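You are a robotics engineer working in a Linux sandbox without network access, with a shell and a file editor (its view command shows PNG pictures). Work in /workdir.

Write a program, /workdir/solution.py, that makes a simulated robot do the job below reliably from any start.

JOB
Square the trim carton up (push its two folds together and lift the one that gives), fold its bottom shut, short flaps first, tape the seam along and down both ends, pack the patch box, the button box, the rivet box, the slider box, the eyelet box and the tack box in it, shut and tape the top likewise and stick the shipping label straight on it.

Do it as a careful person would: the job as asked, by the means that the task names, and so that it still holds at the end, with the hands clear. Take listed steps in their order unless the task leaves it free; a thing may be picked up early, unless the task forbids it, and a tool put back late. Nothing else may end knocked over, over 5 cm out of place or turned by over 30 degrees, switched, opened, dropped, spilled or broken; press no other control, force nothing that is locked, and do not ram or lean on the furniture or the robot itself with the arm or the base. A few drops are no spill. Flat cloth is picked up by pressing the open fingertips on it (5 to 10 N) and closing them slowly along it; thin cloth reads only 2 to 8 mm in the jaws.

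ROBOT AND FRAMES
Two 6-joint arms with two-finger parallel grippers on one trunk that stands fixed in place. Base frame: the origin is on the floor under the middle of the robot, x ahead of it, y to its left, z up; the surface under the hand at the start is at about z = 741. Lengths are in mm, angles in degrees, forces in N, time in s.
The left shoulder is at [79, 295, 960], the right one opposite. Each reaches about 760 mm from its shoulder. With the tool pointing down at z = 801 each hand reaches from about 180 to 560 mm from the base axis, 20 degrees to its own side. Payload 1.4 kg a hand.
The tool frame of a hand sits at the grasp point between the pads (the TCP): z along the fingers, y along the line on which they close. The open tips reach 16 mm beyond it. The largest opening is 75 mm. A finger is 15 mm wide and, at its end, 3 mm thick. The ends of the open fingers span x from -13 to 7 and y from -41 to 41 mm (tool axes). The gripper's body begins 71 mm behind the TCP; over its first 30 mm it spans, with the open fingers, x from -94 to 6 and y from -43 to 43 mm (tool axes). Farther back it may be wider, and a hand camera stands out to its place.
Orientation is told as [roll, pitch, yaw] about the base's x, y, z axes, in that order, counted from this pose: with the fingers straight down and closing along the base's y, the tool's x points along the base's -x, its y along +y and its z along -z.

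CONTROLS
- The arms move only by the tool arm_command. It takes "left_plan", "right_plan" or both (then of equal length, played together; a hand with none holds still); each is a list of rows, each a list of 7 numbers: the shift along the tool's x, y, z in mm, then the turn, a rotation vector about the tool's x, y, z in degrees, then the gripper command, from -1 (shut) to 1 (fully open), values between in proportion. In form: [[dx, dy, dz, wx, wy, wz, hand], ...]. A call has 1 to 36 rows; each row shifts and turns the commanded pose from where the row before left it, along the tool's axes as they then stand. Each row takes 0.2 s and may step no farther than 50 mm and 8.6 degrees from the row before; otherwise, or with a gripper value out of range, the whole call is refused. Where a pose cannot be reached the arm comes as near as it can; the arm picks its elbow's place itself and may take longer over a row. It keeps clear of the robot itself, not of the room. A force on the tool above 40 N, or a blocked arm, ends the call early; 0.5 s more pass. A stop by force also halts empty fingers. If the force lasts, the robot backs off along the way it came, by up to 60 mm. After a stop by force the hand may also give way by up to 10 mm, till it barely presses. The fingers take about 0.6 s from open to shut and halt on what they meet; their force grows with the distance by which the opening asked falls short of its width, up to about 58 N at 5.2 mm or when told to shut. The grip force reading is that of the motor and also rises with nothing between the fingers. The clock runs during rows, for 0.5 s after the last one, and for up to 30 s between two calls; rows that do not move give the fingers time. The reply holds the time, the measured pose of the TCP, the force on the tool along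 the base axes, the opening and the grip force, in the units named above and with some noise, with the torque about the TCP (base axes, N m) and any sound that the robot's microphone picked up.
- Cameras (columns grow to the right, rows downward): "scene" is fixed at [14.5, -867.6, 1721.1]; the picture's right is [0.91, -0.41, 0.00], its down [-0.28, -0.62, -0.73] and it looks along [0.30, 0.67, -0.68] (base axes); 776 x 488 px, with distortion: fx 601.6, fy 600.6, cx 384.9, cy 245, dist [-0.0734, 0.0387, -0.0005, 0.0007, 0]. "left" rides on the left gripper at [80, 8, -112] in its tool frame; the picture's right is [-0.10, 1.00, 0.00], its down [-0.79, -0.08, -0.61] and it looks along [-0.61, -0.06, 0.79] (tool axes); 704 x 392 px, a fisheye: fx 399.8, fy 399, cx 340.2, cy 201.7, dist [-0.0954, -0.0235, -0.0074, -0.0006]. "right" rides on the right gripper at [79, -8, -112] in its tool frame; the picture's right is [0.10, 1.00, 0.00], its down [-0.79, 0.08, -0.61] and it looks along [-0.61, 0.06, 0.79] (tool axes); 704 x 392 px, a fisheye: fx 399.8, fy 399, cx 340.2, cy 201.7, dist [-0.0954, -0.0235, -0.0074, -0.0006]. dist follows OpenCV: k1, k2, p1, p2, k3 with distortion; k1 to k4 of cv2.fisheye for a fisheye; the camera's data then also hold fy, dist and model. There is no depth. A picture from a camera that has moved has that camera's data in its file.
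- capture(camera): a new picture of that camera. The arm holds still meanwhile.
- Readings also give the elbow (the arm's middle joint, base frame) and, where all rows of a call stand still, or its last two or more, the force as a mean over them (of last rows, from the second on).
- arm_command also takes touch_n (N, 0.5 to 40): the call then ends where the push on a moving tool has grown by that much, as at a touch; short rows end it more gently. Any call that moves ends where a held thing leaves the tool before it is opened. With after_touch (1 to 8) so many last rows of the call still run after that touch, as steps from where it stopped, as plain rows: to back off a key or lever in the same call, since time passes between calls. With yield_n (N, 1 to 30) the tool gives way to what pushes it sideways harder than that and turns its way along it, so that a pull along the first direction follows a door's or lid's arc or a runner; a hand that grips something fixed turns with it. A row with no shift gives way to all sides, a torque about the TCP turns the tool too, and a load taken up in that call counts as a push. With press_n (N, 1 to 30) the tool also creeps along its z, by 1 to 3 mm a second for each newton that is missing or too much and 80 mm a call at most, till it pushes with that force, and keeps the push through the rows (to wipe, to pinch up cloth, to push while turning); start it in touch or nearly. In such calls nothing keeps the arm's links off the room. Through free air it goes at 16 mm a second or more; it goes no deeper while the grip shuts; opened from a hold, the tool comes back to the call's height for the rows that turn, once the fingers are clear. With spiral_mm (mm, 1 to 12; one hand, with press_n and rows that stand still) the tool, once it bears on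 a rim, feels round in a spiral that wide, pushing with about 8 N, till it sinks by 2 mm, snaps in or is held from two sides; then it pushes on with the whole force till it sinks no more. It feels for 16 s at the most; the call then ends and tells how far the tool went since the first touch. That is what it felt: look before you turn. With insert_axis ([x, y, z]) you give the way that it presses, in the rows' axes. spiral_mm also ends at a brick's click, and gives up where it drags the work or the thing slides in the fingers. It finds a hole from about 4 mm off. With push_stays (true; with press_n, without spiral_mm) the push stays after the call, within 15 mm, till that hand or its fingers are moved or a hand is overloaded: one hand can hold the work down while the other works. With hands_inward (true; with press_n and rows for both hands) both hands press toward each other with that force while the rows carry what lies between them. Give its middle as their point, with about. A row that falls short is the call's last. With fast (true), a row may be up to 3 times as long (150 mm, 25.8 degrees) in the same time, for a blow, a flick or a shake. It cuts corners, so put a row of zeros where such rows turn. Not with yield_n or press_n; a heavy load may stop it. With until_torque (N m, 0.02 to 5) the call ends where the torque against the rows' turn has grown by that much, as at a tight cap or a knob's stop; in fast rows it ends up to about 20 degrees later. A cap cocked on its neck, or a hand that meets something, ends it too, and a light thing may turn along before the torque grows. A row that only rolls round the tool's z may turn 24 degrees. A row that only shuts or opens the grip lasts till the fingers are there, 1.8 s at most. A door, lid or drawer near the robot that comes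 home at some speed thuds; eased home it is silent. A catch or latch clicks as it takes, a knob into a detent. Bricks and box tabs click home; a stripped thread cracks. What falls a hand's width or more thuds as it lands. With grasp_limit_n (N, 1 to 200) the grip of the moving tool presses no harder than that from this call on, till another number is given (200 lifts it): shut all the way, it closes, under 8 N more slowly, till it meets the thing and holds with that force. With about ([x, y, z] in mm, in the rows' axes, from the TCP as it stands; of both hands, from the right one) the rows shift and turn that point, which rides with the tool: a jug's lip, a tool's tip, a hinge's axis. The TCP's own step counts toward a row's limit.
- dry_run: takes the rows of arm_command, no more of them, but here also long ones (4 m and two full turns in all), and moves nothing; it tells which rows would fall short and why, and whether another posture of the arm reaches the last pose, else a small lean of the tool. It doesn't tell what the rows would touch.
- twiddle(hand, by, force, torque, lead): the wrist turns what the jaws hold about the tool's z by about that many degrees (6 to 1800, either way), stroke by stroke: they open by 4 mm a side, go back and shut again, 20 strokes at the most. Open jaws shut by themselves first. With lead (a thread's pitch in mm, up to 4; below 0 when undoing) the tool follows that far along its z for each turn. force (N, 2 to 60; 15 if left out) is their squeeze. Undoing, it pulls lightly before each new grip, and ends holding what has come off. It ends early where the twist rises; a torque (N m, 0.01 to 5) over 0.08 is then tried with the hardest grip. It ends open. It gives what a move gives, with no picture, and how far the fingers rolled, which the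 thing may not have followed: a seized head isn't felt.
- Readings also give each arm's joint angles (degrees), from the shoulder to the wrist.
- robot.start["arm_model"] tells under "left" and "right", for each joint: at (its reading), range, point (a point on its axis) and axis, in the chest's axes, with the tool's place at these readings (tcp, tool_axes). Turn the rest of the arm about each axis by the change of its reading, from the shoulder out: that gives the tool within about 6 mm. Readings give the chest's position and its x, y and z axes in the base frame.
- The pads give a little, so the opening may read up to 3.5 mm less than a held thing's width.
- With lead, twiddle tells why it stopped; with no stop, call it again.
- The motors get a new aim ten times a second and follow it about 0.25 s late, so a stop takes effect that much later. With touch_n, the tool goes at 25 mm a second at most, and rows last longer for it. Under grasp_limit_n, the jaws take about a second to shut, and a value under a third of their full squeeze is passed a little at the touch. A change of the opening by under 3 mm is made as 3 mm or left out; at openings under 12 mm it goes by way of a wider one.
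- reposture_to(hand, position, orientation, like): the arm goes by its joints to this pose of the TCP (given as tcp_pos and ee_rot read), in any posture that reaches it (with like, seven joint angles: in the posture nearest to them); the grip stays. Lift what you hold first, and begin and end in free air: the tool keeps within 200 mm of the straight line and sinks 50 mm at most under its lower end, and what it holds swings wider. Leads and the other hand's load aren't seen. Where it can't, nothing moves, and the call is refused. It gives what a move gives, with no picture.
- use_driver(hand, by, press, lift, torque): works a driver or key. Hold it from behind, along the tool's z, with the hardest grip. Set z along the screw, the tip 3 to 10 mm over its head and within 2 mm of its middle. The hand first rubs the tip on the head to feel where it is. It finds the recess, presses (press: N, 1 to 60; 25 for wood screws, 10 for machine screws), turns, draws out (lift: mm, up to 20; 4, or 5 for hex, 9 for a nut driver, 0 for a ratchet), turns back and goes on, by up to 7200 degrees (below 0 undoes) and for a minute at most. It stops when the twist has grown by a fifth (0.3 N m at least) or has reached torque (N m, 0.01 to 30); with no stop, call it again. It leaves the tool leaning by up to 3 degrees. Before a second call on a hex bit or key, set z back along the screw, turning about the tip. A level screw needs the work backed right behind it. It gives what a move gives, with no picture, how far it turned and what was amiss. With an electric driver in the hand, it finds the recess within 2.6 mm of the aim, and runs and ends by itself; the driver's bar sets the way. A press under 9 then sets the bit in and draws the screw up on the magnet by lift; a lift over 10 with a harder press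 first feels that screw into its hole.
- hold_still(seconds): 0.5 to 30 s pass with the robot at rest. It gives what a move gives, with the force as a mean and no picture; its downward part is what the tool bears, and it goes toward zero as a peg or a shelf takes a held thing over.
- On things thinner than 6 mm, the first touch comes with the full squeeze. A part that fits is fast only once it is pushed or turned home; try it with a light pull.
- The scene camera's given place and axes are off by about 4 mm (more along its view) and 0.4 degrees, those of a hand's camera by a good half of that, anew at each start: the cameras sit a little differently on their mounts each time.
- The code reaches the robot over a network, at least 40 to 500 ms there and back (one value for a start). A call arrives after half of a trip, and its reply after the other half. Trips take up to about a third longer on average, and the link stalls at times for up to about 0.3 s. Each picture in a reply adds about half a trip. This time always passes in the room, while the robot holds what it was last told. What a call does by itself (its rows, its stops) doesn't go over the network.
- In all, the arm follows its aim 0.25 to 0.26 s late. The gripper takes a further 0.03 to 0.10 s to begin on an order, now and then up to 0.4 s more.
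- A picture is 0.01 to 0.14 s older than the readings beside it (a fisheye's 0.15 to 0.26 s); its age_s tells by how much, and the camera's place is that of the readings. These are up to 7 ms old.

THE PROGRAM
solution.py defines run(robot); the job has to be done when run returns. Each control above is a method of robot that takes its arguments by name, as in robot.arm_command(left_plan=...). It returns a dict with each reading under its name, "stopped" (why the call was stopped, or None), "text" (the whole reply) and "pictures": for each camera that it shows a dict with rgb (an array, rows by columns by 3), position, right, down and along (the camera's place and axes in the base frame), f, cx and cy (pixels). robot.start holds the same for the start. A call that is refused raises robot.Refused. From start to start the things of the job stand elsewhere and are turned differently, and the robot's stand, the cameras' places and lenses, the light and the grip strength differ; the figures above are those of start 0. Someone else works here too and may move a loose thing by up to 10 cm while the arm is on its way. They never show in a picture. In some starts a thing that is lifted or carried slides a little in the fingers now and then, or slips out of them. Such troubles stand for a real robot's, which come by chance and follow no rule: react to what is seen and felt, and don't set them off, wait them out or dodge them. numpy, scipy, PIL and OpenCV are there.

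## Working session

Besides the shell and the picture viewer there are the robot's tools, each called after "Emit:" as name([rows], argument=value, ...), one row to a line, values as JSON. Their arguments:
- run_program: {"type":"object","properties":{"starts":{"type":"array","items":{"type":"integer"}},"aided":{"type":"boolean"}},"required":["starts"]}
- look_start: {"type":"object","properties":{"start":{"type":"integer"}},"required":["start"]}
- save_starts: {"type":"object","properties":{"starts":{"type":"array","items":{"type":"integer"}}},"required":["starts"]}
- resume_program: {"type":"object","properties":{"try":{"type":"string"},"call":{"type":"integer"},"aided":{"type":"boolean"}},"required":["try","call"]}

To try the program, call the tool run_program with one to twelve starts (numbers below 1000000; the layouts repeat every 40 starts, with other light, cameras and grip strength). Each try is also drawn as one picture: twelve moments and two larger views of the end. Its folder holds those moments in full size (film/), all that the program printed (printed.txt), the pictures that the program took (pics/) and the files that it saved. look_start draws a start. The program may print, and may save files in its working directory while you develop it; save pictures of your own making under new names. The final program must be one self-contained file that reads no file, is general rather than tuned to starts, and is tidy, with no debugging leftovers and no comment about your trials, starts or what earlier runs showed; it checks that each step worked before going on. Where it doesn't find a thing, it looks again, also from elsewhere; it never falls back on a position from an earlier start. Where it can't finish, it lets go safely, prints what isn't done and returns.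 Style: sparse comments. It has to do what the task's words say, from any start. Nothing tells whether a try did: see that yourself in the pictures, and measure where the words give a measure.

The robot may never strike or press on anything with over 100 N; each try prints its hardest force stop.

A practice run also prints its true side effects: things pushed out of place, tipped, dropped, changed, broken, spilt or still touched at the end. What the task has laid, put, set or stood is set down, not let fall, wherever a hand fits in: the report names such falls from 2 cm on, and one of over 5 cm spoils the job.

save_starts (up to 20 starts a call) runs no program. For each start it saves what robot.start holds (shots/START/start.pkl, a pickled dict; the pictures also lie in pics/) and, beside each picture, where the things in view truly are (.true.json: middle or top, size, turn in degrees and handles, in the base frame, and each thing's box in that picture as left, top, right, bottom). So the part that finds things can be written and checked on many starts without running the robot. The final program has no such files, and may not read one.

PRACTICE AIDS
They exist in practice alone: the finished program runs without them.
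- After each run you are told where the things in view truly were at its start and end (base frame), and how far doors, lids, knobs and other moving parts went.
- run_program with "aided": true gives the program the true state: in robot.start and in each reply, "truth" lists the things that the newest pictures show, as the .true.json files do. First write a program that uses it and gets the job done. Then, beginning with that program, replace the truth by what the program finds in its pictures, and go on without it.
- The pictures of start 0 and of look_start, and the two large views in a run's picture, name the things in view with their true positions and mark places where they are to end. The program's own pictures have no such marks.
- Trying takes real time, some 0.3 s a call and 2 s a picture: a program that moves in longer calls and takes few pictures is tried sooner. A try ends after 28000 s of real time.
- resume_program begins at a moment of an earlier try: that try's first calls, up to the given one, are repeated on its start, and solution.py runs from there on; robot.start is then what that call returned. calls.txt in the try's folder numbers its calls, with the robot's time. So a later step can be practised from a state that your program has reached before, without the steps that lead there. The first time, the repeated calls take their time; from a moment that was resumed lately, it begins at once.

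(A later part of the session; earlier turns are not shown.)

View /workdir/tmp/m.png

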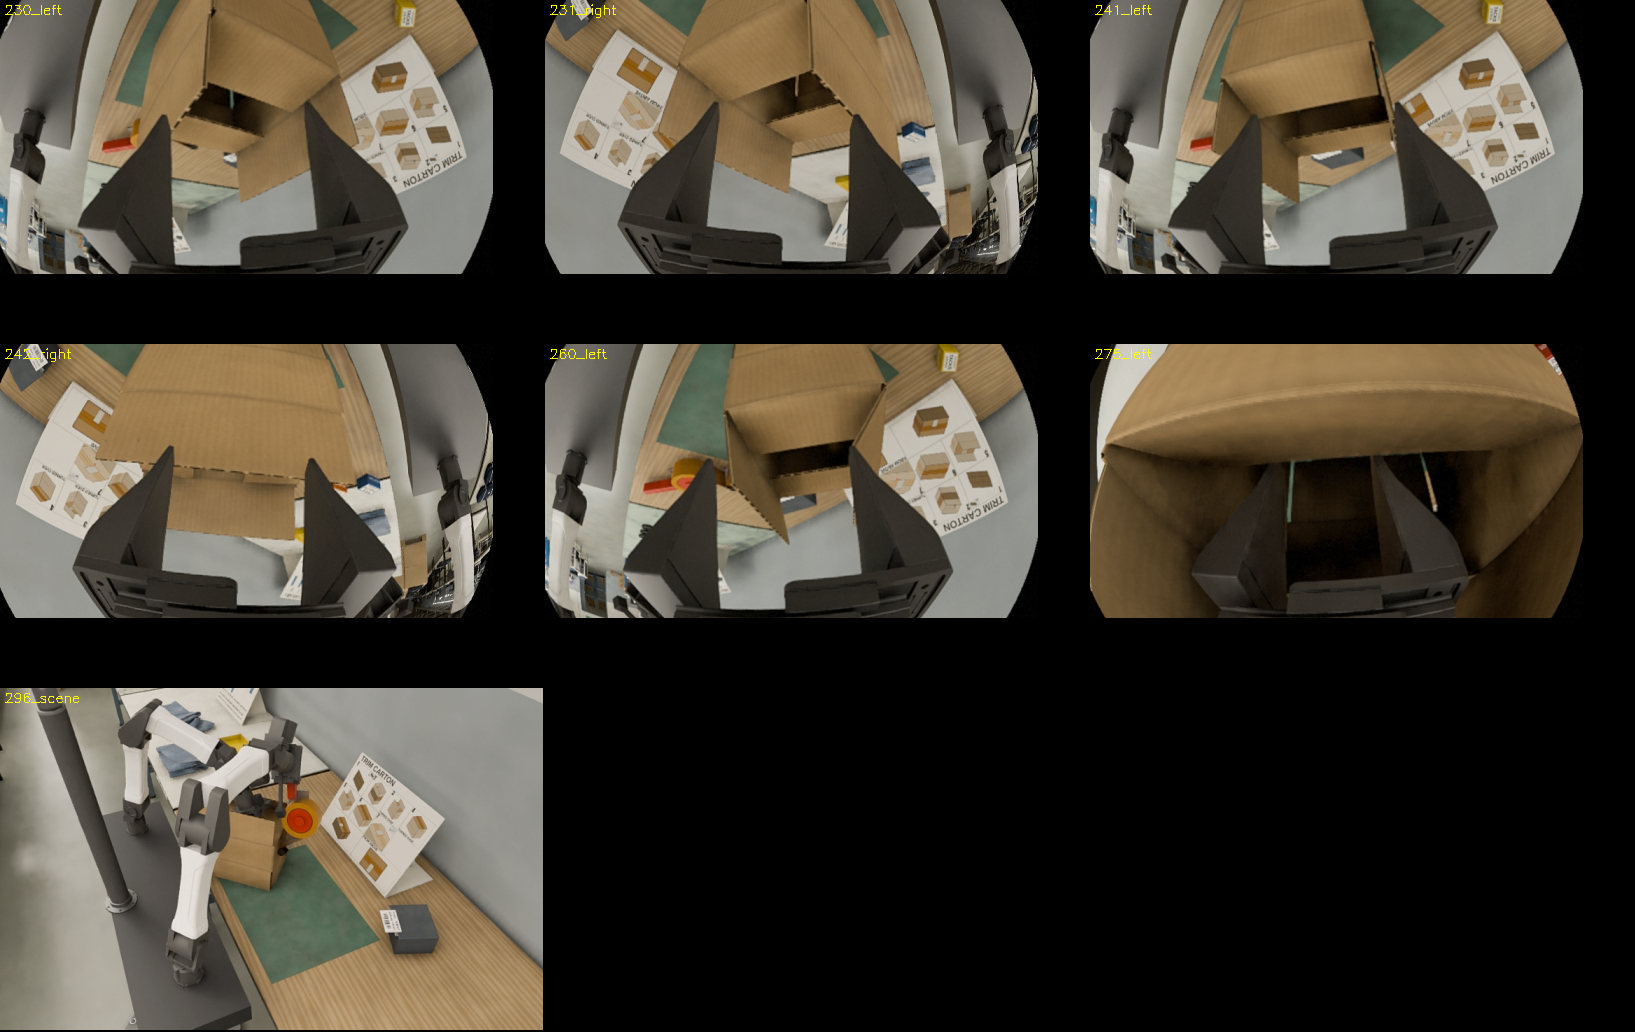

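```bash
cd /workdir && for r in 04{3,4,5,6,7,8,9} 05{0,1,2,3,4,5}; do echo "## $r: $(head -c 300 runs/${r}_start7/log.txt 2>/dev/null | head -3 | cut -c1-150)"; done; ls runs/045_start7; ls k*.py -t | head -30 | tr '\n' ' '
```

```text
## 043: #175 (-10, 12, 8) at 15,-1,14 phi 4 roll -1 F 0,0,-11 w 21.8 L -4,0,-21
      #177 C 385,-49,877 yaw 55 e3 0,0,100 shear 88 flaps 90,90,90,90 | 0,0,0,0 e2
      #179 C 385,-49,877 yaw 55 e3 0,0,100 shear 88 flaps 90,90,90,90 | 0,0,0,0 e2
## 044: put r 331,-528,769 rpy 1,20,-120 lag -1,3,-6 F 1,1,-3 w 21.8 330,-525,763
  KEY #213 taken 
   gun ([346.0, -462.0, 769.0], 59.0, 0, [[313.0, -551.0, 769.0]])
## 045: #185 (112, 12, 52) at 115,-4,13 phi 50 roll -1 F -1,0,-5 w 21.8 L -2,1,-16
  KEY #186 the right forearm leant on something, up to 12 N 
#186 (112, 12, 65) at 107,-7,12 phi 55 roll -3 F 5,4,3 w 21.8 L -2,1,-16
## 046: #185 (112, 12, 46) at 116,-2,14 phi 44 roll -1 F -1,-1,-7 w 21.8 L -2,1,-16
#186 (125.10582854123025, 10.59110991546882, 48) at 106,10,13 phi 50 roll 1 F 0,1,-4 w 21.8 L -2,1,-16
#187 (128.88291723621256, 8.829824531467901, 48) at 95,17,12 phi 53 roll 3 F -1,0,-3 w 21.8 L -2,1,-16
## 047: #185 (122, 12, 44) at 118,1,13 phi 44 roll -0 F 0,-1,-5 w 21.8 L -2,1,-16
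#186 (128, 9, 45) at 119,2,12 phi 45 roll 0 F 1,0,-3 w 21.8 L -2,1,-16
#187 (133, 0, 46) at 133,-5,2 phi 45 roll -1 F 0,0,-2 w 21.8 L -2,1,-16
## 048: put r 331,-529,769 rpy 1,20,-119 lag -1,4,-6 F 1,1,-3 w 21.8 330,-525,763
   gun ([346.0, -463.0, 769.0], 59.0, 0, [[313.0, -552.0, 769.0]])
      #218 C 385,-43,877 yaw 59 e3 0,0,100 shear 88 flaps 90,90,90,90 | 0,0,0,0 e2
## 049: x 46 9
      #232 C 347,-24,877 yaw 89 e3 0,0,100 shear 88 flaps 90,90,90,90 | 1,0,0,0 e1
0,5,-2 0,-6,-1 l 339,82,907 rpy -41,40,60 lag -5,-17,14 F 2,-10,-2 w 59.7 r 342,-131,906 rpy 40,40,-63 lag -10,19,10 F 1,10,-2 w 59.7
## 050: y 36 10
0,8,-2 0,-7,-3 l 338,78,905 rpy -37,-20,-1 lag 1,-34,30 F 0,-8,1 w 0.0 r 338,-126,907 rpy 38,-20,-1 lag -4,34,22 F 1,9,-1 w 0.0
      #233 C 346,-25,892 yaw 90 e3 0,0,100 shear 88 flaps 90,90,90,90 | 1,0,0,0 e1
## 051: hub 20,0,-13
carry {'left': (13.462146779538585, (-1, 60)), 'right': (10.097011726207398, (-1, 70))}
    l err -4,0,5 F 8,-16,-6 rot -1,0,-2
## 052: hub 12,0,-13
carry {'left': (13.159926665394522, (-1, 60)), 'right': (11.913972510047586, (-1, 70))}
    l err -3,1,5 F 7,-15,-5 rot -1,0,-1
## 053:       #219 C 385,-43,877 yaw 59 e3 0,0,100 shear 88 flaps 90,90,90,90 | 0,0,0,0 e2
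restage button box left (1, -1, 0, 0) (320, 490) 40
  see button box [358.0, 188.0, 757.0] 149.0 0
## 054: no [ 600. -130. 1100.]
## 055:       #317 C 379,43,793 yaw -1 e3 0,0,100 shear 92 flaps 0,0,1,0 | 90,90,90,90 e2
      #323 C 388,27,793 yaw -16 e3 0,0,100 shear 92 flaps 0,0,0,0 | 90,90,90,90 e1
      #326 C 388,27,793 yaw -16 e3 0,0,100 shear 92 flaps 0,0,0,0 | 90,90,90,90 e1
calls.txt
film
film.png
log.txt
pics
printed.txt
solution.py
state.txt
k29.py k28.py k27.py k26.py k25.py k24.py k23.py k22.py k21.py k20.py k19.py k18.py k16.py k17.py k15.py k14.py k13.py k12.py k11.py k10.py k9.py 
```

```bash
cd /workdir && for d in runs/0{3,4}*_start7; do n=$(awk '/^def run\(/{f=1} f' $d/solution.py | grep -c push_pair); [ $n -gt 0 ] && echo $d $n; done; d=$(for d in runs/0{3,4}*_start7; do n=$(awk '/^def run\(/{f=1} f' $d/solution.py | grep -c push_pair); [ $n -gt 0 ] && echo $d; done | tail -1); awk '/^def run\(/{f=1} f' $d/solution.py | head -40; cat $d/log.txt | cut -c1-150 | head -60
```

```text
runs/041_start7 1
def run(robot):
    a = mkarms(robot); r = a.robot
    C = see(a, stand(388,-47,55,flaps=(0,90,0,90,0,0,0,0)))
    ix = {"left":0,"right":2}; gam = {"left":32,"right":10}
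    HW = {s: hinge(C, ix[s]) for s in SIDES}
    def P(s,*x,**k): return pusher(a,s,*HW[s],*x,gam=gam[s],**k)
    a.go(rows=3, **{s:(*a.cmd[s],SHUT) for s in SIDES})
    a.travel(**{s:P(s,0,70,50,0,0,off=30)[0] for s in SIDES})
    push_pair(a, C, ix, gam, [(th,70,50-th*20/90,0) for th in np.arange(0,91,7.5)], True)
    a.go(step=12,**{s:[P(s,th,r_,35,0,0,off=o)[0] for th,r_,o in ((70,68,0),(45,68,0),(30,80,30))] for s in SIDES})
    C.flaps[[0,2]] = 48; C = see(a, C); r.mem["C"] = (C.centre, C.R, C.shear, C.flaps)
    a.picture("left")
    a.travel(left=REST)
    take_gun(a, *r.mem["gun"], gun_grip(20)); gun_seen(a)
    a.jaws("left", 1)
    a.travel(left=straddle(a,C,50,35,72,0,up=85)[0])
    for up,gap,F in [(50,72,2),(35,62,12),(18,52,15),(0,48,17)]:
        P,pt,X = straddle(a,C,50,35,gap,F,up=up)
        a.go(left=P, step=10); print(up, I(a.force("left",pt)), I(tipat(a,"left",pt)-X))
        C = see(a, C)
      #115 C 388,-46,877 yaw 55 e3 0,0,100 shear 88 flaps -2,88,0,89 | 0,0,0,0 e1
0 [('1,-2,0', '-3,2,-3'), ('3,4,-2', '-3,-2,2')]
      #119 C 384,-52,877 yaw 56 e3 0,0,100 shear 88 flaps -2,88,1,89 | 0,0,0,0 e2
7 [('0,-3,-1', '4,8,-4'), ('2,4,-1', '-2,0,3')]
15 [('-1,-4,-1', '6,9,-3'), ('4,5,-3', '-2,-3,1')]
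22 [('-2,-6,-2', '10,12,-2'), ('5,7,-4', '-3,-4,0')]
30 [('-3,-6,-3', '10,11,-3'), ('5,7,-5', '-1,-2,1')]
      #124 C 388,-47,877 yaw 55 e3 0,0,100 shear 88 flaps 26,88,27,89 | 0,0,0,0 e2
37 [('-3,-4,-3', '6,6,-6'), ('4,6,-5', '0,0,1')]
45 [('-3,-4,-4', '5,6,-5'), ('4,5,-6', '0,-2,1')]
52 [('-2,-4,-4', '5,6,-3'), ('3,4,-6', '0,-1,0')]
60 [('-2,-4,-5', '5,7,-2'), ('2,3,-6', '0,-1,-1')]
      #129 C 387,-48,877 yaw 55 e3 0,0,100 shear 88 flaps 60,89,62,89 | 0,0,0,0 e2
67 [('-2,-3,-5', '4,5,-3'), ('2,3,-7', '0,-3,0')]
75 [('-1,-2,-6', '3,5,-3'), ('2,3,-8', '-1,-4,-1')]
82 [('-1,-2,-6', '2,4,1'), ('1,1,-7', '-1,-4,-4')]
90 [('0,-1,-7', '2,4,1'), ('1,2,-10', '-1,-5,3')]
      #134 C 386,-49,877 yaw 55 e3 0,0,100 shear 88 flaps 90,90,90,90 | 0,0,0,0 e1
      #136 C 386,-49,877 yaw 55 e3 0,0,100 shear 88 flaps 48,89,49,89 | 0,0,0,0 e1
take r 329,-526,763 rpy 1,20,-120 lag 2,5,-5 F 1,1,-3 w 60.5 330,-525,763
lifted r 330,-522,838 rpy 0,21,-120 lag 0,-3,5 F -1,-1,1 w 21.8
   gun ([344.0, -458.0, 843.0], 60.0, 1, [[312.0, -548.0, 845.0]])
50 1,-1,-2 -8,6,-5
      #149 C 386,-49,877 yaw 55 e3 0,0,100 shear 88 flaps 51,89,49,89 | 0,0,0,0 e2
35 0,0,-9 -14,11,-16
      #151 C 386,-48,877 yaw 55 e3 0,0,100 shear 88 flaps 72,89,73,89 | 0,0,0,0 e2
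18 1,0,-12 -17,10,-16
      #153 C 386,-48,877 yaw 55 e3 0,0,100 shear 88 flaps 89,90,90,90 | 0,0,0,0 e2
0 3,-2,-21 -16,9,1
      #155 C 386,-48,877 yaw 55 e3 0,0,100 shear 88 flaps 90,90,90,90 | 0,0,0,0 e2
```

```bash
cd /workdir && sed -n '/^class Squaring/,/^class Clamp/p' runs/057_start5/solution.py; sed -n '/def square_up/,/def clamp/p' runs/057_start5/solution.py; for s in 1 2 3; do echo "--- 057 $s"; W=120 ./lg.sh 057 $s "== 1" "== 2" | grep -v KEY; done
```

```text
class Squaring:
    """Fingertip poses about the flat carton, measured from the fold that stays on the table."""
    # Angle of the rising wall, and roll and pitch of the finger that leads it.
    ARC = ((32, 14, 0), (45, 7, 0), (60, 0, -5), (75, -8, -10), (90, -16, -17), (102, -24, -23), (112, -28, -28))
    OVERBEND = ((122, -25, -28), (134, -25, -28))

    def __init__(self, carton):
        self.right, self.far = -carton.seam, -carton.end
        self.pivot = V(*carton.centre[:2], TABLE + 1) + self.right * (LONG - SHORT)

    def finger(self, u, h, roll, pitch=0, point=TIP):
        R = turn(self.far, roll) @ axes(-EZ, -self.far) @ turn(EY, pitch)
        return (self.pivot + self.right * u + EZ * h - R @ point, R, SHUT), point

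    def left_fold(self, off, h=1, roll=-50):
        return self.finger(-2 * LONG - 3 - off, h, roll)

    def right_fold(self, off, h=1):
        return self.finger(2 * SHORT + off, h, np.interp(h, (10, 60), (46, 22)))

    def arc(self, angle, roll, pitch):
        radius, point = (2 * SHORT + 2, V(-3, 6.5, -6)) if angle < 120 else (150, TIP)
        return self.finger(radius * cos(angle), radius * sin(angle) + 2, roll, pitch, point)

    def on_top(self, s, near, pitch, h=8):
        (p, *rest), point = self.finger(-190 if s == "left" else 90, h, -20 * SIGN[s], pitch)
        return (p - self.far * near, *rest), point

    def key_poses(self, s):
        if s == "left":
            return [pose for pose, _ in (self.left_fold(18), self.left_fold(18, 45), self.left_fold(110, 60, -58))]
        return [pose for pose, _ in (self.right_fold(20), self.right_fold(20, 45), self.right_fold(-14, 65), *(self.arc(*row) for row in self.ARC + self.OVERBEND))]


class Clamp:
    def square_up(self):
        arms, carton = self.arms, self.carton
        plan = Squaring(carton)

        def finger(s, aim, push=0.0, down=0.0):
            return arms.bend(s, aim[0], plan.right * SIGN[s] * push - EZ * down, aim[1])

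        def both(left, right, push, down=(6, 0), step=8):
            arms.go(left=finger("left", left, push, down[0]), right=finger("right", right, push, down[1]), step=step)
            note("both %d" % push, self, plan.pivot, plan.right)
            return norm(arms.point("left", TIP) - arms.point("right", TIP))

        arms.travel(left=plan.left_fold(18, 45)[0], right=plan.right_fold(20, 45)[0], grip=SHUT, margin=20)
        del arms.room["carton"]
        both(plan.left_fold(18), plan.right_fold(20), 0, (3, 2), 15)
        both(plan.left_fold(0), plan.right_fold(-14), 3, (6, 1))
        flat = both(plan.left_fold(0), plan.right_fold(-16, 65), 8)
        for push in range(12, 37, 3):
            if both(plan.left_fold(0), plan.right_fold(-16, 65), push, step=5) < flat - 7:
                break
        plan.pivot += plan.right * ((arms.point("left", TIP) - plan.pivot) @ plan.right + 2 * LONG + 3)
        for row in plan.ARC:
            torque = min(850, 26 * row[0])
            push = torque * (LONG + SHORT * cos(row[0])) / (2 * LONG * SHORT * sin(row[0]))
            both(plan.left_fold(0, roll=-54), plan.arc(*row), push, (6, torque / (2 * LONG)))
        arms.go(left=[plan.left_fold(45, 22, -60)[0], plan.left_fold(110, 60, -58)[0]], step=25)
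        arms.go(right=[finger("right", plan.arc(*row), 2.5, 8) for row in plan.OVERBEND], step=8)
        note("over", self, plan.pivot, plan.right)
        arms.go(right=arms.cmd["right"], rows=8)
        arms.go(right=[plan.arc(122, -20, -28)[0], finger("right", plan.arc(110, -20, -28), -2), finger("right", plan.arc(90, -15, -25), -4),
                       plan.finger(70, 200, -10, -25)[0]], step=14)
        self.expect(Carton(carton.centre, carton.R, 90).rested(plan.pivot - plan.right * LONG, carton.R))
        self.watch()

    def clamp(self, axis, place, R):
--- 057 1
== 1 make room for the carton: call 84, t=151 (real 124)
#87 both 0 | l u-269 h0 F 2,-3 | r u197 h-2 F 0,0  >C 374,-88,749 yaw -3 up -1,-100,-1 sh 2
#89 both 3 | l u-268 h0 F 11,-10 | r u166 h-1 F -4,-2  >C 374,-87,749 yaw -3 up -1,-100,1 sh 2
#91 both 8 | l u-264 h0 F 13,-8 | r u144 h67 F -3,0  >C 375,-65,783 yaw -4 up -17,-98,0 sh 2
#93 both 12 | l u-265 h0 F 16,-8 | r u144 h69 F -7,0  >C 374,-65,783 yaw -4 up -18,-98,0 sh 2
#95 both 15 | l u-266 h0 F 19,-8 | r u145 h70 F -11,0  >C 374,-65,784 yaw -4 up -18,-98,1 sh 2
#97 both 18 | l u-267 h0 F 21,-8 | r u145 h71 F -14,-1  >C 374,-64,785 yaw -4 up -18,-98,1 sh 2
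#99 both 21 | l u-268 h0 F 24,-7 | r u146 h72 F -17,-1  >C 374,-64,785 yaw -4 up -18,-98,1 sh 2
#101 both 24 | l u-269 h0 F 27,-7 | r u146 h73 F -20,-1  >C 374,-64,786 yaw -4 up -19,-98,1 sh 2
#103 both 27 | l u-202 h15 F 3,4 | r u71 h104 F -4,2  >C 355,-62,841 yaw -2 up 5,-100,-6 sh 78
#105 both 14 | l u-229 h2 F 3,0 | r u94 h77 F 0,0  >C 344,-103,819 yaw 0 up 0,-100,-2 sh 59
#107 both 10 | l u-230 h0 F 0,0 | r u92 h99 F 0,1  >C 348,-95,829 yaw 1 up -6,-100,0 sh 60
#109 both 7 | l u-230 h0 F -1,-1 | r u69 h124 F 0,1  >C 348,-78,840 yaw 1 up -10,-100,-1 sh 70
#111 both 6 | l u-230 h0 F -3,-1 | r u34 h142 F 0,1  >C 348,-55,846 yaw 2 up -13,-99,-2 sh 84
#113 both 4 | l u-231 h0 F -3,-1 | r u-7 h153 F 0,0  >C 347,-30,847 yaw 2 up -17,-99,-3 sh 98
#115 both 4 | l u-233 h0 F -2,-2 | r u-36 h149 F -1,0  >C 344,-11,840 yaw 1 up -17,-99,-3 sh 110 fl 0,0,0,0|0,4,0,0
#117 both 3 | l u-236 h0 F -1,-3 | r u-61 h142 F -1,0  >C 341,-9,821 yaw -1 up 0,-100,-2 sh 119 fl 0,0,0,0|0,2,0,0
#120 over | l u-353 h57 F -1,0 | r u-111 h99 F -1,-3  >C 340,37,804 yaw -1 up 0,-100,0 sh 135 fl 0,0,0,0|0,1,0,0
   #125 C 339,-27,830 yaw -1 up 0,-100,0 sh 87 fl 0,0,0,0|0,1,0,0  off -37,17,-1 2
== 2 square the carton up: call 125, t=201 (real 87)
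--- 057 2
== 1 make room for the carton: call 83, t=156 (real 126)
#86 both 0 | l u-266 h1 F 0,-2 | r u195 h0 F 0,-1  >C 360,-93,748 yaw -3 up 1,-100,0 sh 2
#88 both 3 | l u-265 h0 F 10,-10 | r u162 h0 F -3,-1  >C 361,-87,748 yaw -3 up 1,-100,0 sh 2
#90 both 8 | l u-261 h0 F 12,-8 | r u148 h65 F -4,0  >C 361,-73,780 yaw -3 up -15,-99,0 sh 2
#92 both 12 | l u-262 h0 F 16,-8 | r u149 h66 F -8,0  >C 360,-73,781 yaw -3 up -15,-99,1 sh 2
#94 both 15 | l u-263 h0 F 18,-7 | r u149 h67 F -11,0  >C 360,-72,781 yaw -3 up -16,-99,1 sh 2
#96 both 18 | l u-264 h0 F 21,-7 | r u150 h68 F -14,0  >C 360,-72,782 yaw -3 up -16,-99,1 sh 2
#98 both 21 | l u-265 h0 F 23,-7 | r u151 h69 F -17,0  >C 360,-72,783 yaw -3 up -16,-99,1 sh 2
#100 both 24 | l u-258 h0 F 22,-5 | r u139 h81 F -19,-4  >C 351,-71,824 yaw -2 up 4,-100,0 sh 64
#102 both 14 | l u-223 h2 F 0,0 | r u100 h75 F 0,1  >C 353,-59,822 yaw -2 up -3,-100,2 sh 55
#104 both 10 | l u-226 h0 F -1,0 | r u92 h99 F 0,1  >C 353,-46,834 yaw 0 up -10,-100,0 sh 59 fl 0,0,0,0|0,0,1,0
#106 both 7 | l u-228 h0 F -2,-1 | r u67 h123 F 0,2  >C 354,-25,845 yaw -0 up -13,-99,-2 sh 69
#108 both 6 | l u-229 h0 F -3,-1 | r u29 h147 F 0,-1  >C 353,0,854 yaw -1 up -19,-98,-2 sh 82
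#110 both 4 | l u-229 h0 F -4,-1 | r u-10 h151 F 0,0  >C 351,26,852 yaw -2 up -21,-98,-4 sh 98
#112 both 4 | l u-232 h0 F -3,-2 | r u-36 h148 F -1,0  >C 348,44,846 yaw -4 up -22,-97,-5 sh 109 fl 0,0,0,0|0,3,1,0
#114 both 3 | l u-234 h0 F -2,-3 | r u-51 h143 F -3,0  >C 352,40,822 yaw -4 up -1,-100,4 sh 120 fl 0,0,0,0|0,2,0,0
#117 over | l u-352 h57 F -1,0 | r u-113 h96 F -1,-3  >C 355,98,805 yaw -2 up -1,-100,0 sh 135 fl 0,0,0,0|0,1,0,0
   #122 C 353,34,830 yaw -2 up 0,-100,0 sh 88  off -12,29,-1 1
== 2 square the carton up: call 122, t=211 (real 95)
--- 057 3
== 1 make room for the carton: call 83, t=168 (real 129)
#86 both 0 | l u-267 h-1 F 1,-2 | r u196 h0 F 0,-1  >C 409,-103,749 yaw 2 up -1,-100,-1 sh 2
#88 both 3 | l u-267 h-2 F 10,-9 | r u155 h0 F -1,0  >C 407,-91,749 yaw 1 up -1,-100,-1 sh 2
#90 both 8 | l u-264 h-1 F 12,-8 | r u148 h65 F -4,0  >C 407,-82,780 yaw 1 up -16,-99,-1 sh 2
#92 both 12 | l u-265 h-1 F 16,-7 | r u150 h66 F -8,0  >C 407,-82,781 yaw 1 up -16,-99,-1 sh 2
#94 both 15 | l u-265 h-1 F 18,-7 | r u151 h67 F -11,0  >C 407,-82,781 yaw 1 up -16,-99,-1 sh 2
#96 both 18 | l u-266 h-1 F 21,-7 | r u152 h69 F -14,0  >C 407,-82,782 yaw 1 up -16,-99,-1 sh 2
#98 both 21 | l u-261 h0 F 21,-5 | r u143 h76 F -16,-2  >C 406,-79,788 yaw 1 up 0,-100,-1 sh 30
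#100 both 24 | l u-207 h13 F 2,2 | r u65 h104 F -3,0  >C 389,-76,838 yaw 1 up 4,-100,2 sh 77
#102 both 14 | l u-229 h3 F 3,0 | r u86 h76 F 0,0  >C 394,-111,822 yaw 0 up 2,-100,-1 sh 63
#104 both 10 | l u-229 h0 F 0,0 | r u89 h95 F 0,1  >C 396,-104,830 yaw 1 up -6,-100,-2 sh 62
#106 both 7 | l u-231 h0 F -1,-1 | r u67 h124 F 0,0  >C 395,-86,845 yaw 1 up -13,-99,-3 sh 69
#108 both 6 | l u-231 h0 F -2,-1 | r u34 h139 F 0,1  >C 392,-63,850 yaw 0 up -15,-99,-4 sh 83
#110 both 4 | l u-233 h0 F -2,-2 | r u-5 h147 F -1,1  >C 388,-38,850 yaw -2 up -18,-98,-4 sh 98
#112 both 4 | l u-233 h-1 F -3,-2 | r u-37 h149 F 0,0  >C 385,-18,846 yaw -4 up -21,-98,-5 sh 110 fl 0,0,0,0|0,0,1,0
#114 both 3 | l u-238 h-1 F -1,-3 | r u-49 h143 F -3,0  >C 389,-22,821 yaw -4 up 0,-100,1 sh 119
#117 over | l u-355 h56 F 0,0 | r u-108 h97 F -1,-3  >C 388,27,805 yaw -3 up -1,-100,0 sh 135
   #122 C 386,-32,830 yaw -3 up 0,-100,0 sh 89  off -21,23,-1 -5
== 2 square the carton up: call 122, t=230 (real 101)
```

```bash
cd /workdir && cat > tmp/e1.py <<'EOF'
import sys; sys.path.insert(0,'/workdir/tmp')
from ed import *
between('src/e_grips.py','class Squaring:','class Clamp:','''class Squaring:
    """Fingertip poses about the lying carton, measured from the crease that stays on the table."""
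    FLANK, PUSHER, PRESSER = V(-3, 6.5, -2), V(-3, -37.5, 16), V(-3, 38.5, 16)
    # Angle of the rising wall, and roll and pitch of the finger that leads it.
    ARC = ((20, 18, 0), (32, 14, 0), (45, 7, 0), (60, 0, -5), (75, -8, -10), (90, -16, -17), (102, -24, -23), (112, -28, -28))

    def __init__(self, carton):
        self.right, self.far = -carton.seam, -carton.end
        self.pivot = V(*carton.centre[:2], TABLE + 1) + self.right * (LONG - SHORT * cos(carton.shear))

    def butt(self, tip):
        """Takes the carton to lie against the left fingertip."""
        self.pivot = self.pivot + self.right * ((tip - self.pivot) @ self.right + 2 * LONG + 4)

    def finger(self, u, h, roll, pitch=0, point=TIP, grip=SHUT):
        R = turn(self.far, roll) @ axes(-EZ, -self.far) @ turn(EY, pitch)
        return (self.pivot + self.right * u + EZ * h - R @ point, R, grip), point

    def left_fold(self, off=0, h=1):
        return self.finger(-2 * LONG - 4 - off, h, -52)

    def right_fold(self, off, h=1):
        return self.finger(2 * SHORT + off, h, np.interp(h, (5, 30), (36, 22)))

    def arc(self, angle, roll, pitch, off=0):
        return self.finger((2 * SHORT + 2) * cos(angle) + off, (2 * SHORT + 2) * sin(angle) + 2, roll, pitch, self.FLANK)

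    def astride(self, angle, point=PUSHER, off=0, up=0):
        """The open right hand over the risen fold: one finger behind its wall, the other on top."""
        u = 171 * cos(angle) + 3 * sin(angle) - 26 * min(0.4, cos(angle) / sin(angle))
        return self.finger(u + off, 170 * sin(angle) - 21 + up, 22, 0, self.PUSHER, OPEN)[0], point

    def on_top(self, s, near, pitch, h=8):
        (p, *rest), point = self.finger(-190 if s == "left" else 90, h, -20 * SIGN[s], pitch)
        return (p - self.far * near, *rest), point

    def key_poses(self, s):
        if s == "left":
            return [pose for pose, _ in (self.left_fold(14), self.left_fold(14, 45), self.left_fold(120, 70))]
        return [pose for pose, _ in (self.right_fold(20), self.right_fold(20, 45), *(self.arc(*row) for row in self.ARC[1::2]),
                                     *map(self.astride, (60, 90, 135)))]


''')
between('src/f_job.py','    def square_up(self):','    def clamp(self','''    def squeeze(self, plan, left, right, push, down=(4, 0), step=8):
        """Both hands push toward each other; returns how far apart the fingertips are."""
        arms = self.arms
        arms.go(step=step, **{s: arms.bend(s, pose, plan.right * SIGN[s] * push - EZ * weight, point)
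                              for s, (pose, point), weight in zip(SIDES, (left, right), down)})
        note("both %d" % push, self, plan.pivot, plan.right)
        return norm(arms.point("left", TIP) - arms.point("right", right[1]))

    def lead(self, plan, angle, right):
        torque = min(750, 26 * angle)
        push = torque * (LONG + SHORT * cos(angle)) / (2 * LONG * SHORT * sin(angle))
        self.squeeze(plan, plan.left_fold(), right, push, (6, torque / (2 * LONG)))
        plan.butt(self.arms.point("left", TIP))

    def open_up(self):
        """Squeezes the folds of the flat carton till it gives, and leads the right one up and over."""
        arms, plan = self.arms, Squaring(self.carton)
        arms.travel(left=plan.left_fold(14, 45)[0], right=plan.right_fold(20, 45)[0], grip=SHUT, margin=20)
        del arms.room["carton"]
        self.squeeze(plan, plan.left_fold(12), plan.right_fold(20), 0, (3, 2), 15)
        plan.butt(arms.point("left", TIP))
        self.squeeze(plan, plan.left_fold(), plan.right_fold(0), 5, (5, 1))
        span = self.squeeze(plan, plan.left_fold(), plan.right_fold(0, 34), 8)
        for push in range(12, 37, 4):
            if self.squeeze(plan, plan.left_fold(), plan.right_fold(0, 34), push, step=5) < span - 2:
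                break
        for row in plan.ARC:
            self.lead(plan, row[0], plan.arc(*row))
        arms.go(left=[plan.left_fold()[0], plan.left_fold(15, 5)[0], plan.left_fold(40, 40)[0]], step=12,
                right=[plan.arc(90, -16, -17)[0], plan.arc(60, 0, -5, 10)[0], plan.arc(55, 0, -5, 50)[0]])
        self.expect(Carton(self.carton.centre, self.carton.R, 55).rested(plan.pivot - plan.right * (LONG - SHORT * cos(55)), self.carton.R))

    def overbend(self):
        """Bends the half-open carton past square, so that it springs back to square."""
        arms, shear, plan = self.arms, self.carton.shear, Squaring(self.carton)
        arms.travel(left=plan.left_fold(14, 45)[0], right=plan.astride(shear, off=22, up=25)[0], grip={"left": SHUT, "right": OPEN}, margin=20)
        del arms.room["carton"]
        self.squeeze(plan, plan.left_fold(12), plan.astride(shear, off=18), 0, (3, 0), 15)
        plan.butt(arms.point("left", TIP))
        for angle in [*np.arange(shear, 95, 14), 100, 108]:
            self.lead(plan, angle, plan.astride(angle))

        def press(angle, push, down, off=0, up=0):
            pose, point = plan.astride(angle, plan.PRESSER, off, up)
            return arms.bend("right", pose, -plan.right * push - EZ * down, point)

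        arms.go(left=[plan.left_fold(45, 25)[0], plan.left_fold(120, 70)[0]], right=press(110, 2, 6), step=20)
        arms.go(right=[press(angle, 2.5, 10) for angle in (112, 123, 135)], step=8)
        note("over", self, plan.pivot, plan.right)
        arms.go(right=arms.cmd["right"], rows=12)
        arms.go(right=[press(122, 0, 3), press(105, 0, 0, 5, 4), press(90, 0, 0, 15, 15), press(80, 0, 0, 25, 65)], step=12)
        self.expect(Carton(self.carton.centre, self.carton.R, 87).rested(plan.pivot - plan.right * LONG, self.carton.R))

    def square_up(self):
        for _ in range(6):
            if self.carton.shear < 30:
                self.centre_flat_carton()
                self.open_up()
            else:
                self.overbend()
            if self.watch().shear > 78:
                return
        raise Failed("the carton does not stay square")

''')
sub('src/f_job.py','''        if self.squaring_room(carton) > min(14, self.squaring_room(goal) - 3):
            return''','''        if self.squaring_room(carton) > min(14, self.squaring_room(goal) - 3) and carton.centre[0] < 425 and abs(carton.yaw) < 10:
            return''')
sub('src/f_job.py','(146, 60, 22, 40, 350, 0))','(146, 60, 20, 40, 350, 0), (158, 60, 12, 28, 300, 0))')
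EOF
python3 tmp/e1.py; sed -i 's/pt = TIP if s == "left" else Squaring.PUSHER;/pt = TIP if s == "left" or a.grip[s] < 0 else Squaring.PUSHER;/' devlib.py
cat > t2.py <<'EOF'
def run(robot):
    global SPY
    job = mkjob(robot)
    if not play(job, 0, 1): return
    SPY = True
    if not play(job, 2, 2): return
    SPY = False
    if not play(job, 3, 4): return
    SPY = True
    play(job, 5, 6)
EOF
cat allmock.sh report.sh; S=0 V=1 python3 mk.py t2.py | tail -70 | cut -c1-150
```

```text
#!/bin/bash
# allmock.sh "starts"
for s in $1; do echo $s; done | xargs -P 2 -I{} sh -c 'V=1 DRY=1 S={} OMP_NUM_THREADS=1 OPENBLAS_NUM_THREADS=1 python3 mk.py t1.py > tmp/mock_{}.txt 2>&1'
#!/bin/bash
for s in $1; do f=tmp/mock_$s.txt; echo "-- $s: $(grep -E 'mock ok|Failed|Error' $f | tail -1) $(grep -E ', in [a-z_]+$' $f | sed 's/.*in //' | tail -n +4 | tr '\n' '>') sh$(grep -c ' shift ' $f) $(grep 'flat carton' $f | sed 's/.*to //') $(grep "clamp \[" $f | sed 's/.*\(\[.*\]\).*/\1/' | tr -d '.\n')"; grep '^!' $f | grep -v -E "${3:-zzz}" | head -${2:-3} | cut -c1-120; done
#87 drag 0.8 lag [0.1 0.5 0. ] [0.1 0.2 0. ]
#88 drag 0.9 lag [0.2 0.6 0. ] [0.1 0.2 0. ]
#89 drag 1.0 lag [0.2 0.6 0. ] [0.1 0.2 0. ]
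#90 drag 1.0 lag [0.2 0.6 0. ] [0.1 0.2 0. ]
== 1 make room for the carton: call 94, t=150 (real 3)
#94 flat carton from [400.  -95.  746.8] 0 to [400.  -95.  746.8] 0 room 22
#96 both 0
#97 both 5
#98 both 8
#99 both 12
#100 both 16
#101 both 20
#102 both 24
#103 both 28
#104 both 32
#105 both 36
#106 both 14
#107 both 13
#108 both 9
#109 both 6
#110 both 5
#111 both 4
#112 both 3
#113 both 3
#119 both 0
#120 both 7
#121 both 5
#122 both 4
#123 both 3
#124 both 3
#126 over
== 2 square the carton up: call 131, t=218 (real 2)
#131 clamp [22. 22.] ((-1, 50), (-1, 50))
#134 carry
#135 carry
#139 clamp [7. 5.] ((-1, 65), (-1, 70))
#142 carry
#143 carry
== 3 stand it bottom up: call 147, t=255 (real 1)
#147 regrip at [ 354.7 -475.3  769. ] 45
#154 gun w 21.8
== 4 get the tape gun ready: call 160, t=277 (real 0)
#162 fold 0 extra 0.3 0.3
#163 fold 15 extra 0.0 0.0
#164 fold 30 extra 0.0 0.0
#165 fold 45 extra 0.0 0.0
#166 fold 60 extra 0.0 0.0
#167 fold 75 extra 0.0 0.0
#168 fold 90 extra 0.0 0.0
#169 fold 105 extra 0.0 0.0
#170 fold 120 extra 0.0 0.0
#171 fold 135 extra 0.0 0.0
#172 fold 146 extra 0.0 0.0
#173 fold 158 extra 0.0 0.0
== 5 fold the short bottom flaps: call 177, t=303 (real 0)
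#189 fold 0 extra 0.3 2.1
#190 fold 7 extra 0.3 2.3
#191 fold 15 extra 0.3 2.4
#192 fold 22 extra 0.3 2.5
#193 fold 30 extra 0.2 2.5
#194 fold 37 extra 0.2 2.5
#195 fold 45 extra 0.1 2.5
#196 fold 52 extra 0.1 2.4
#197 fold 60 extra 0.0 2.4
#198 fold 67 extra 0.0 2.3
#199 fold 75 extra 0.0 2.2
#200 fold 82 extra 0.0 2.1
#201 fold 90 extra 0.0 1.9
== 6 fold the long bottom flaps: call 205, t=346 (real 1)
```

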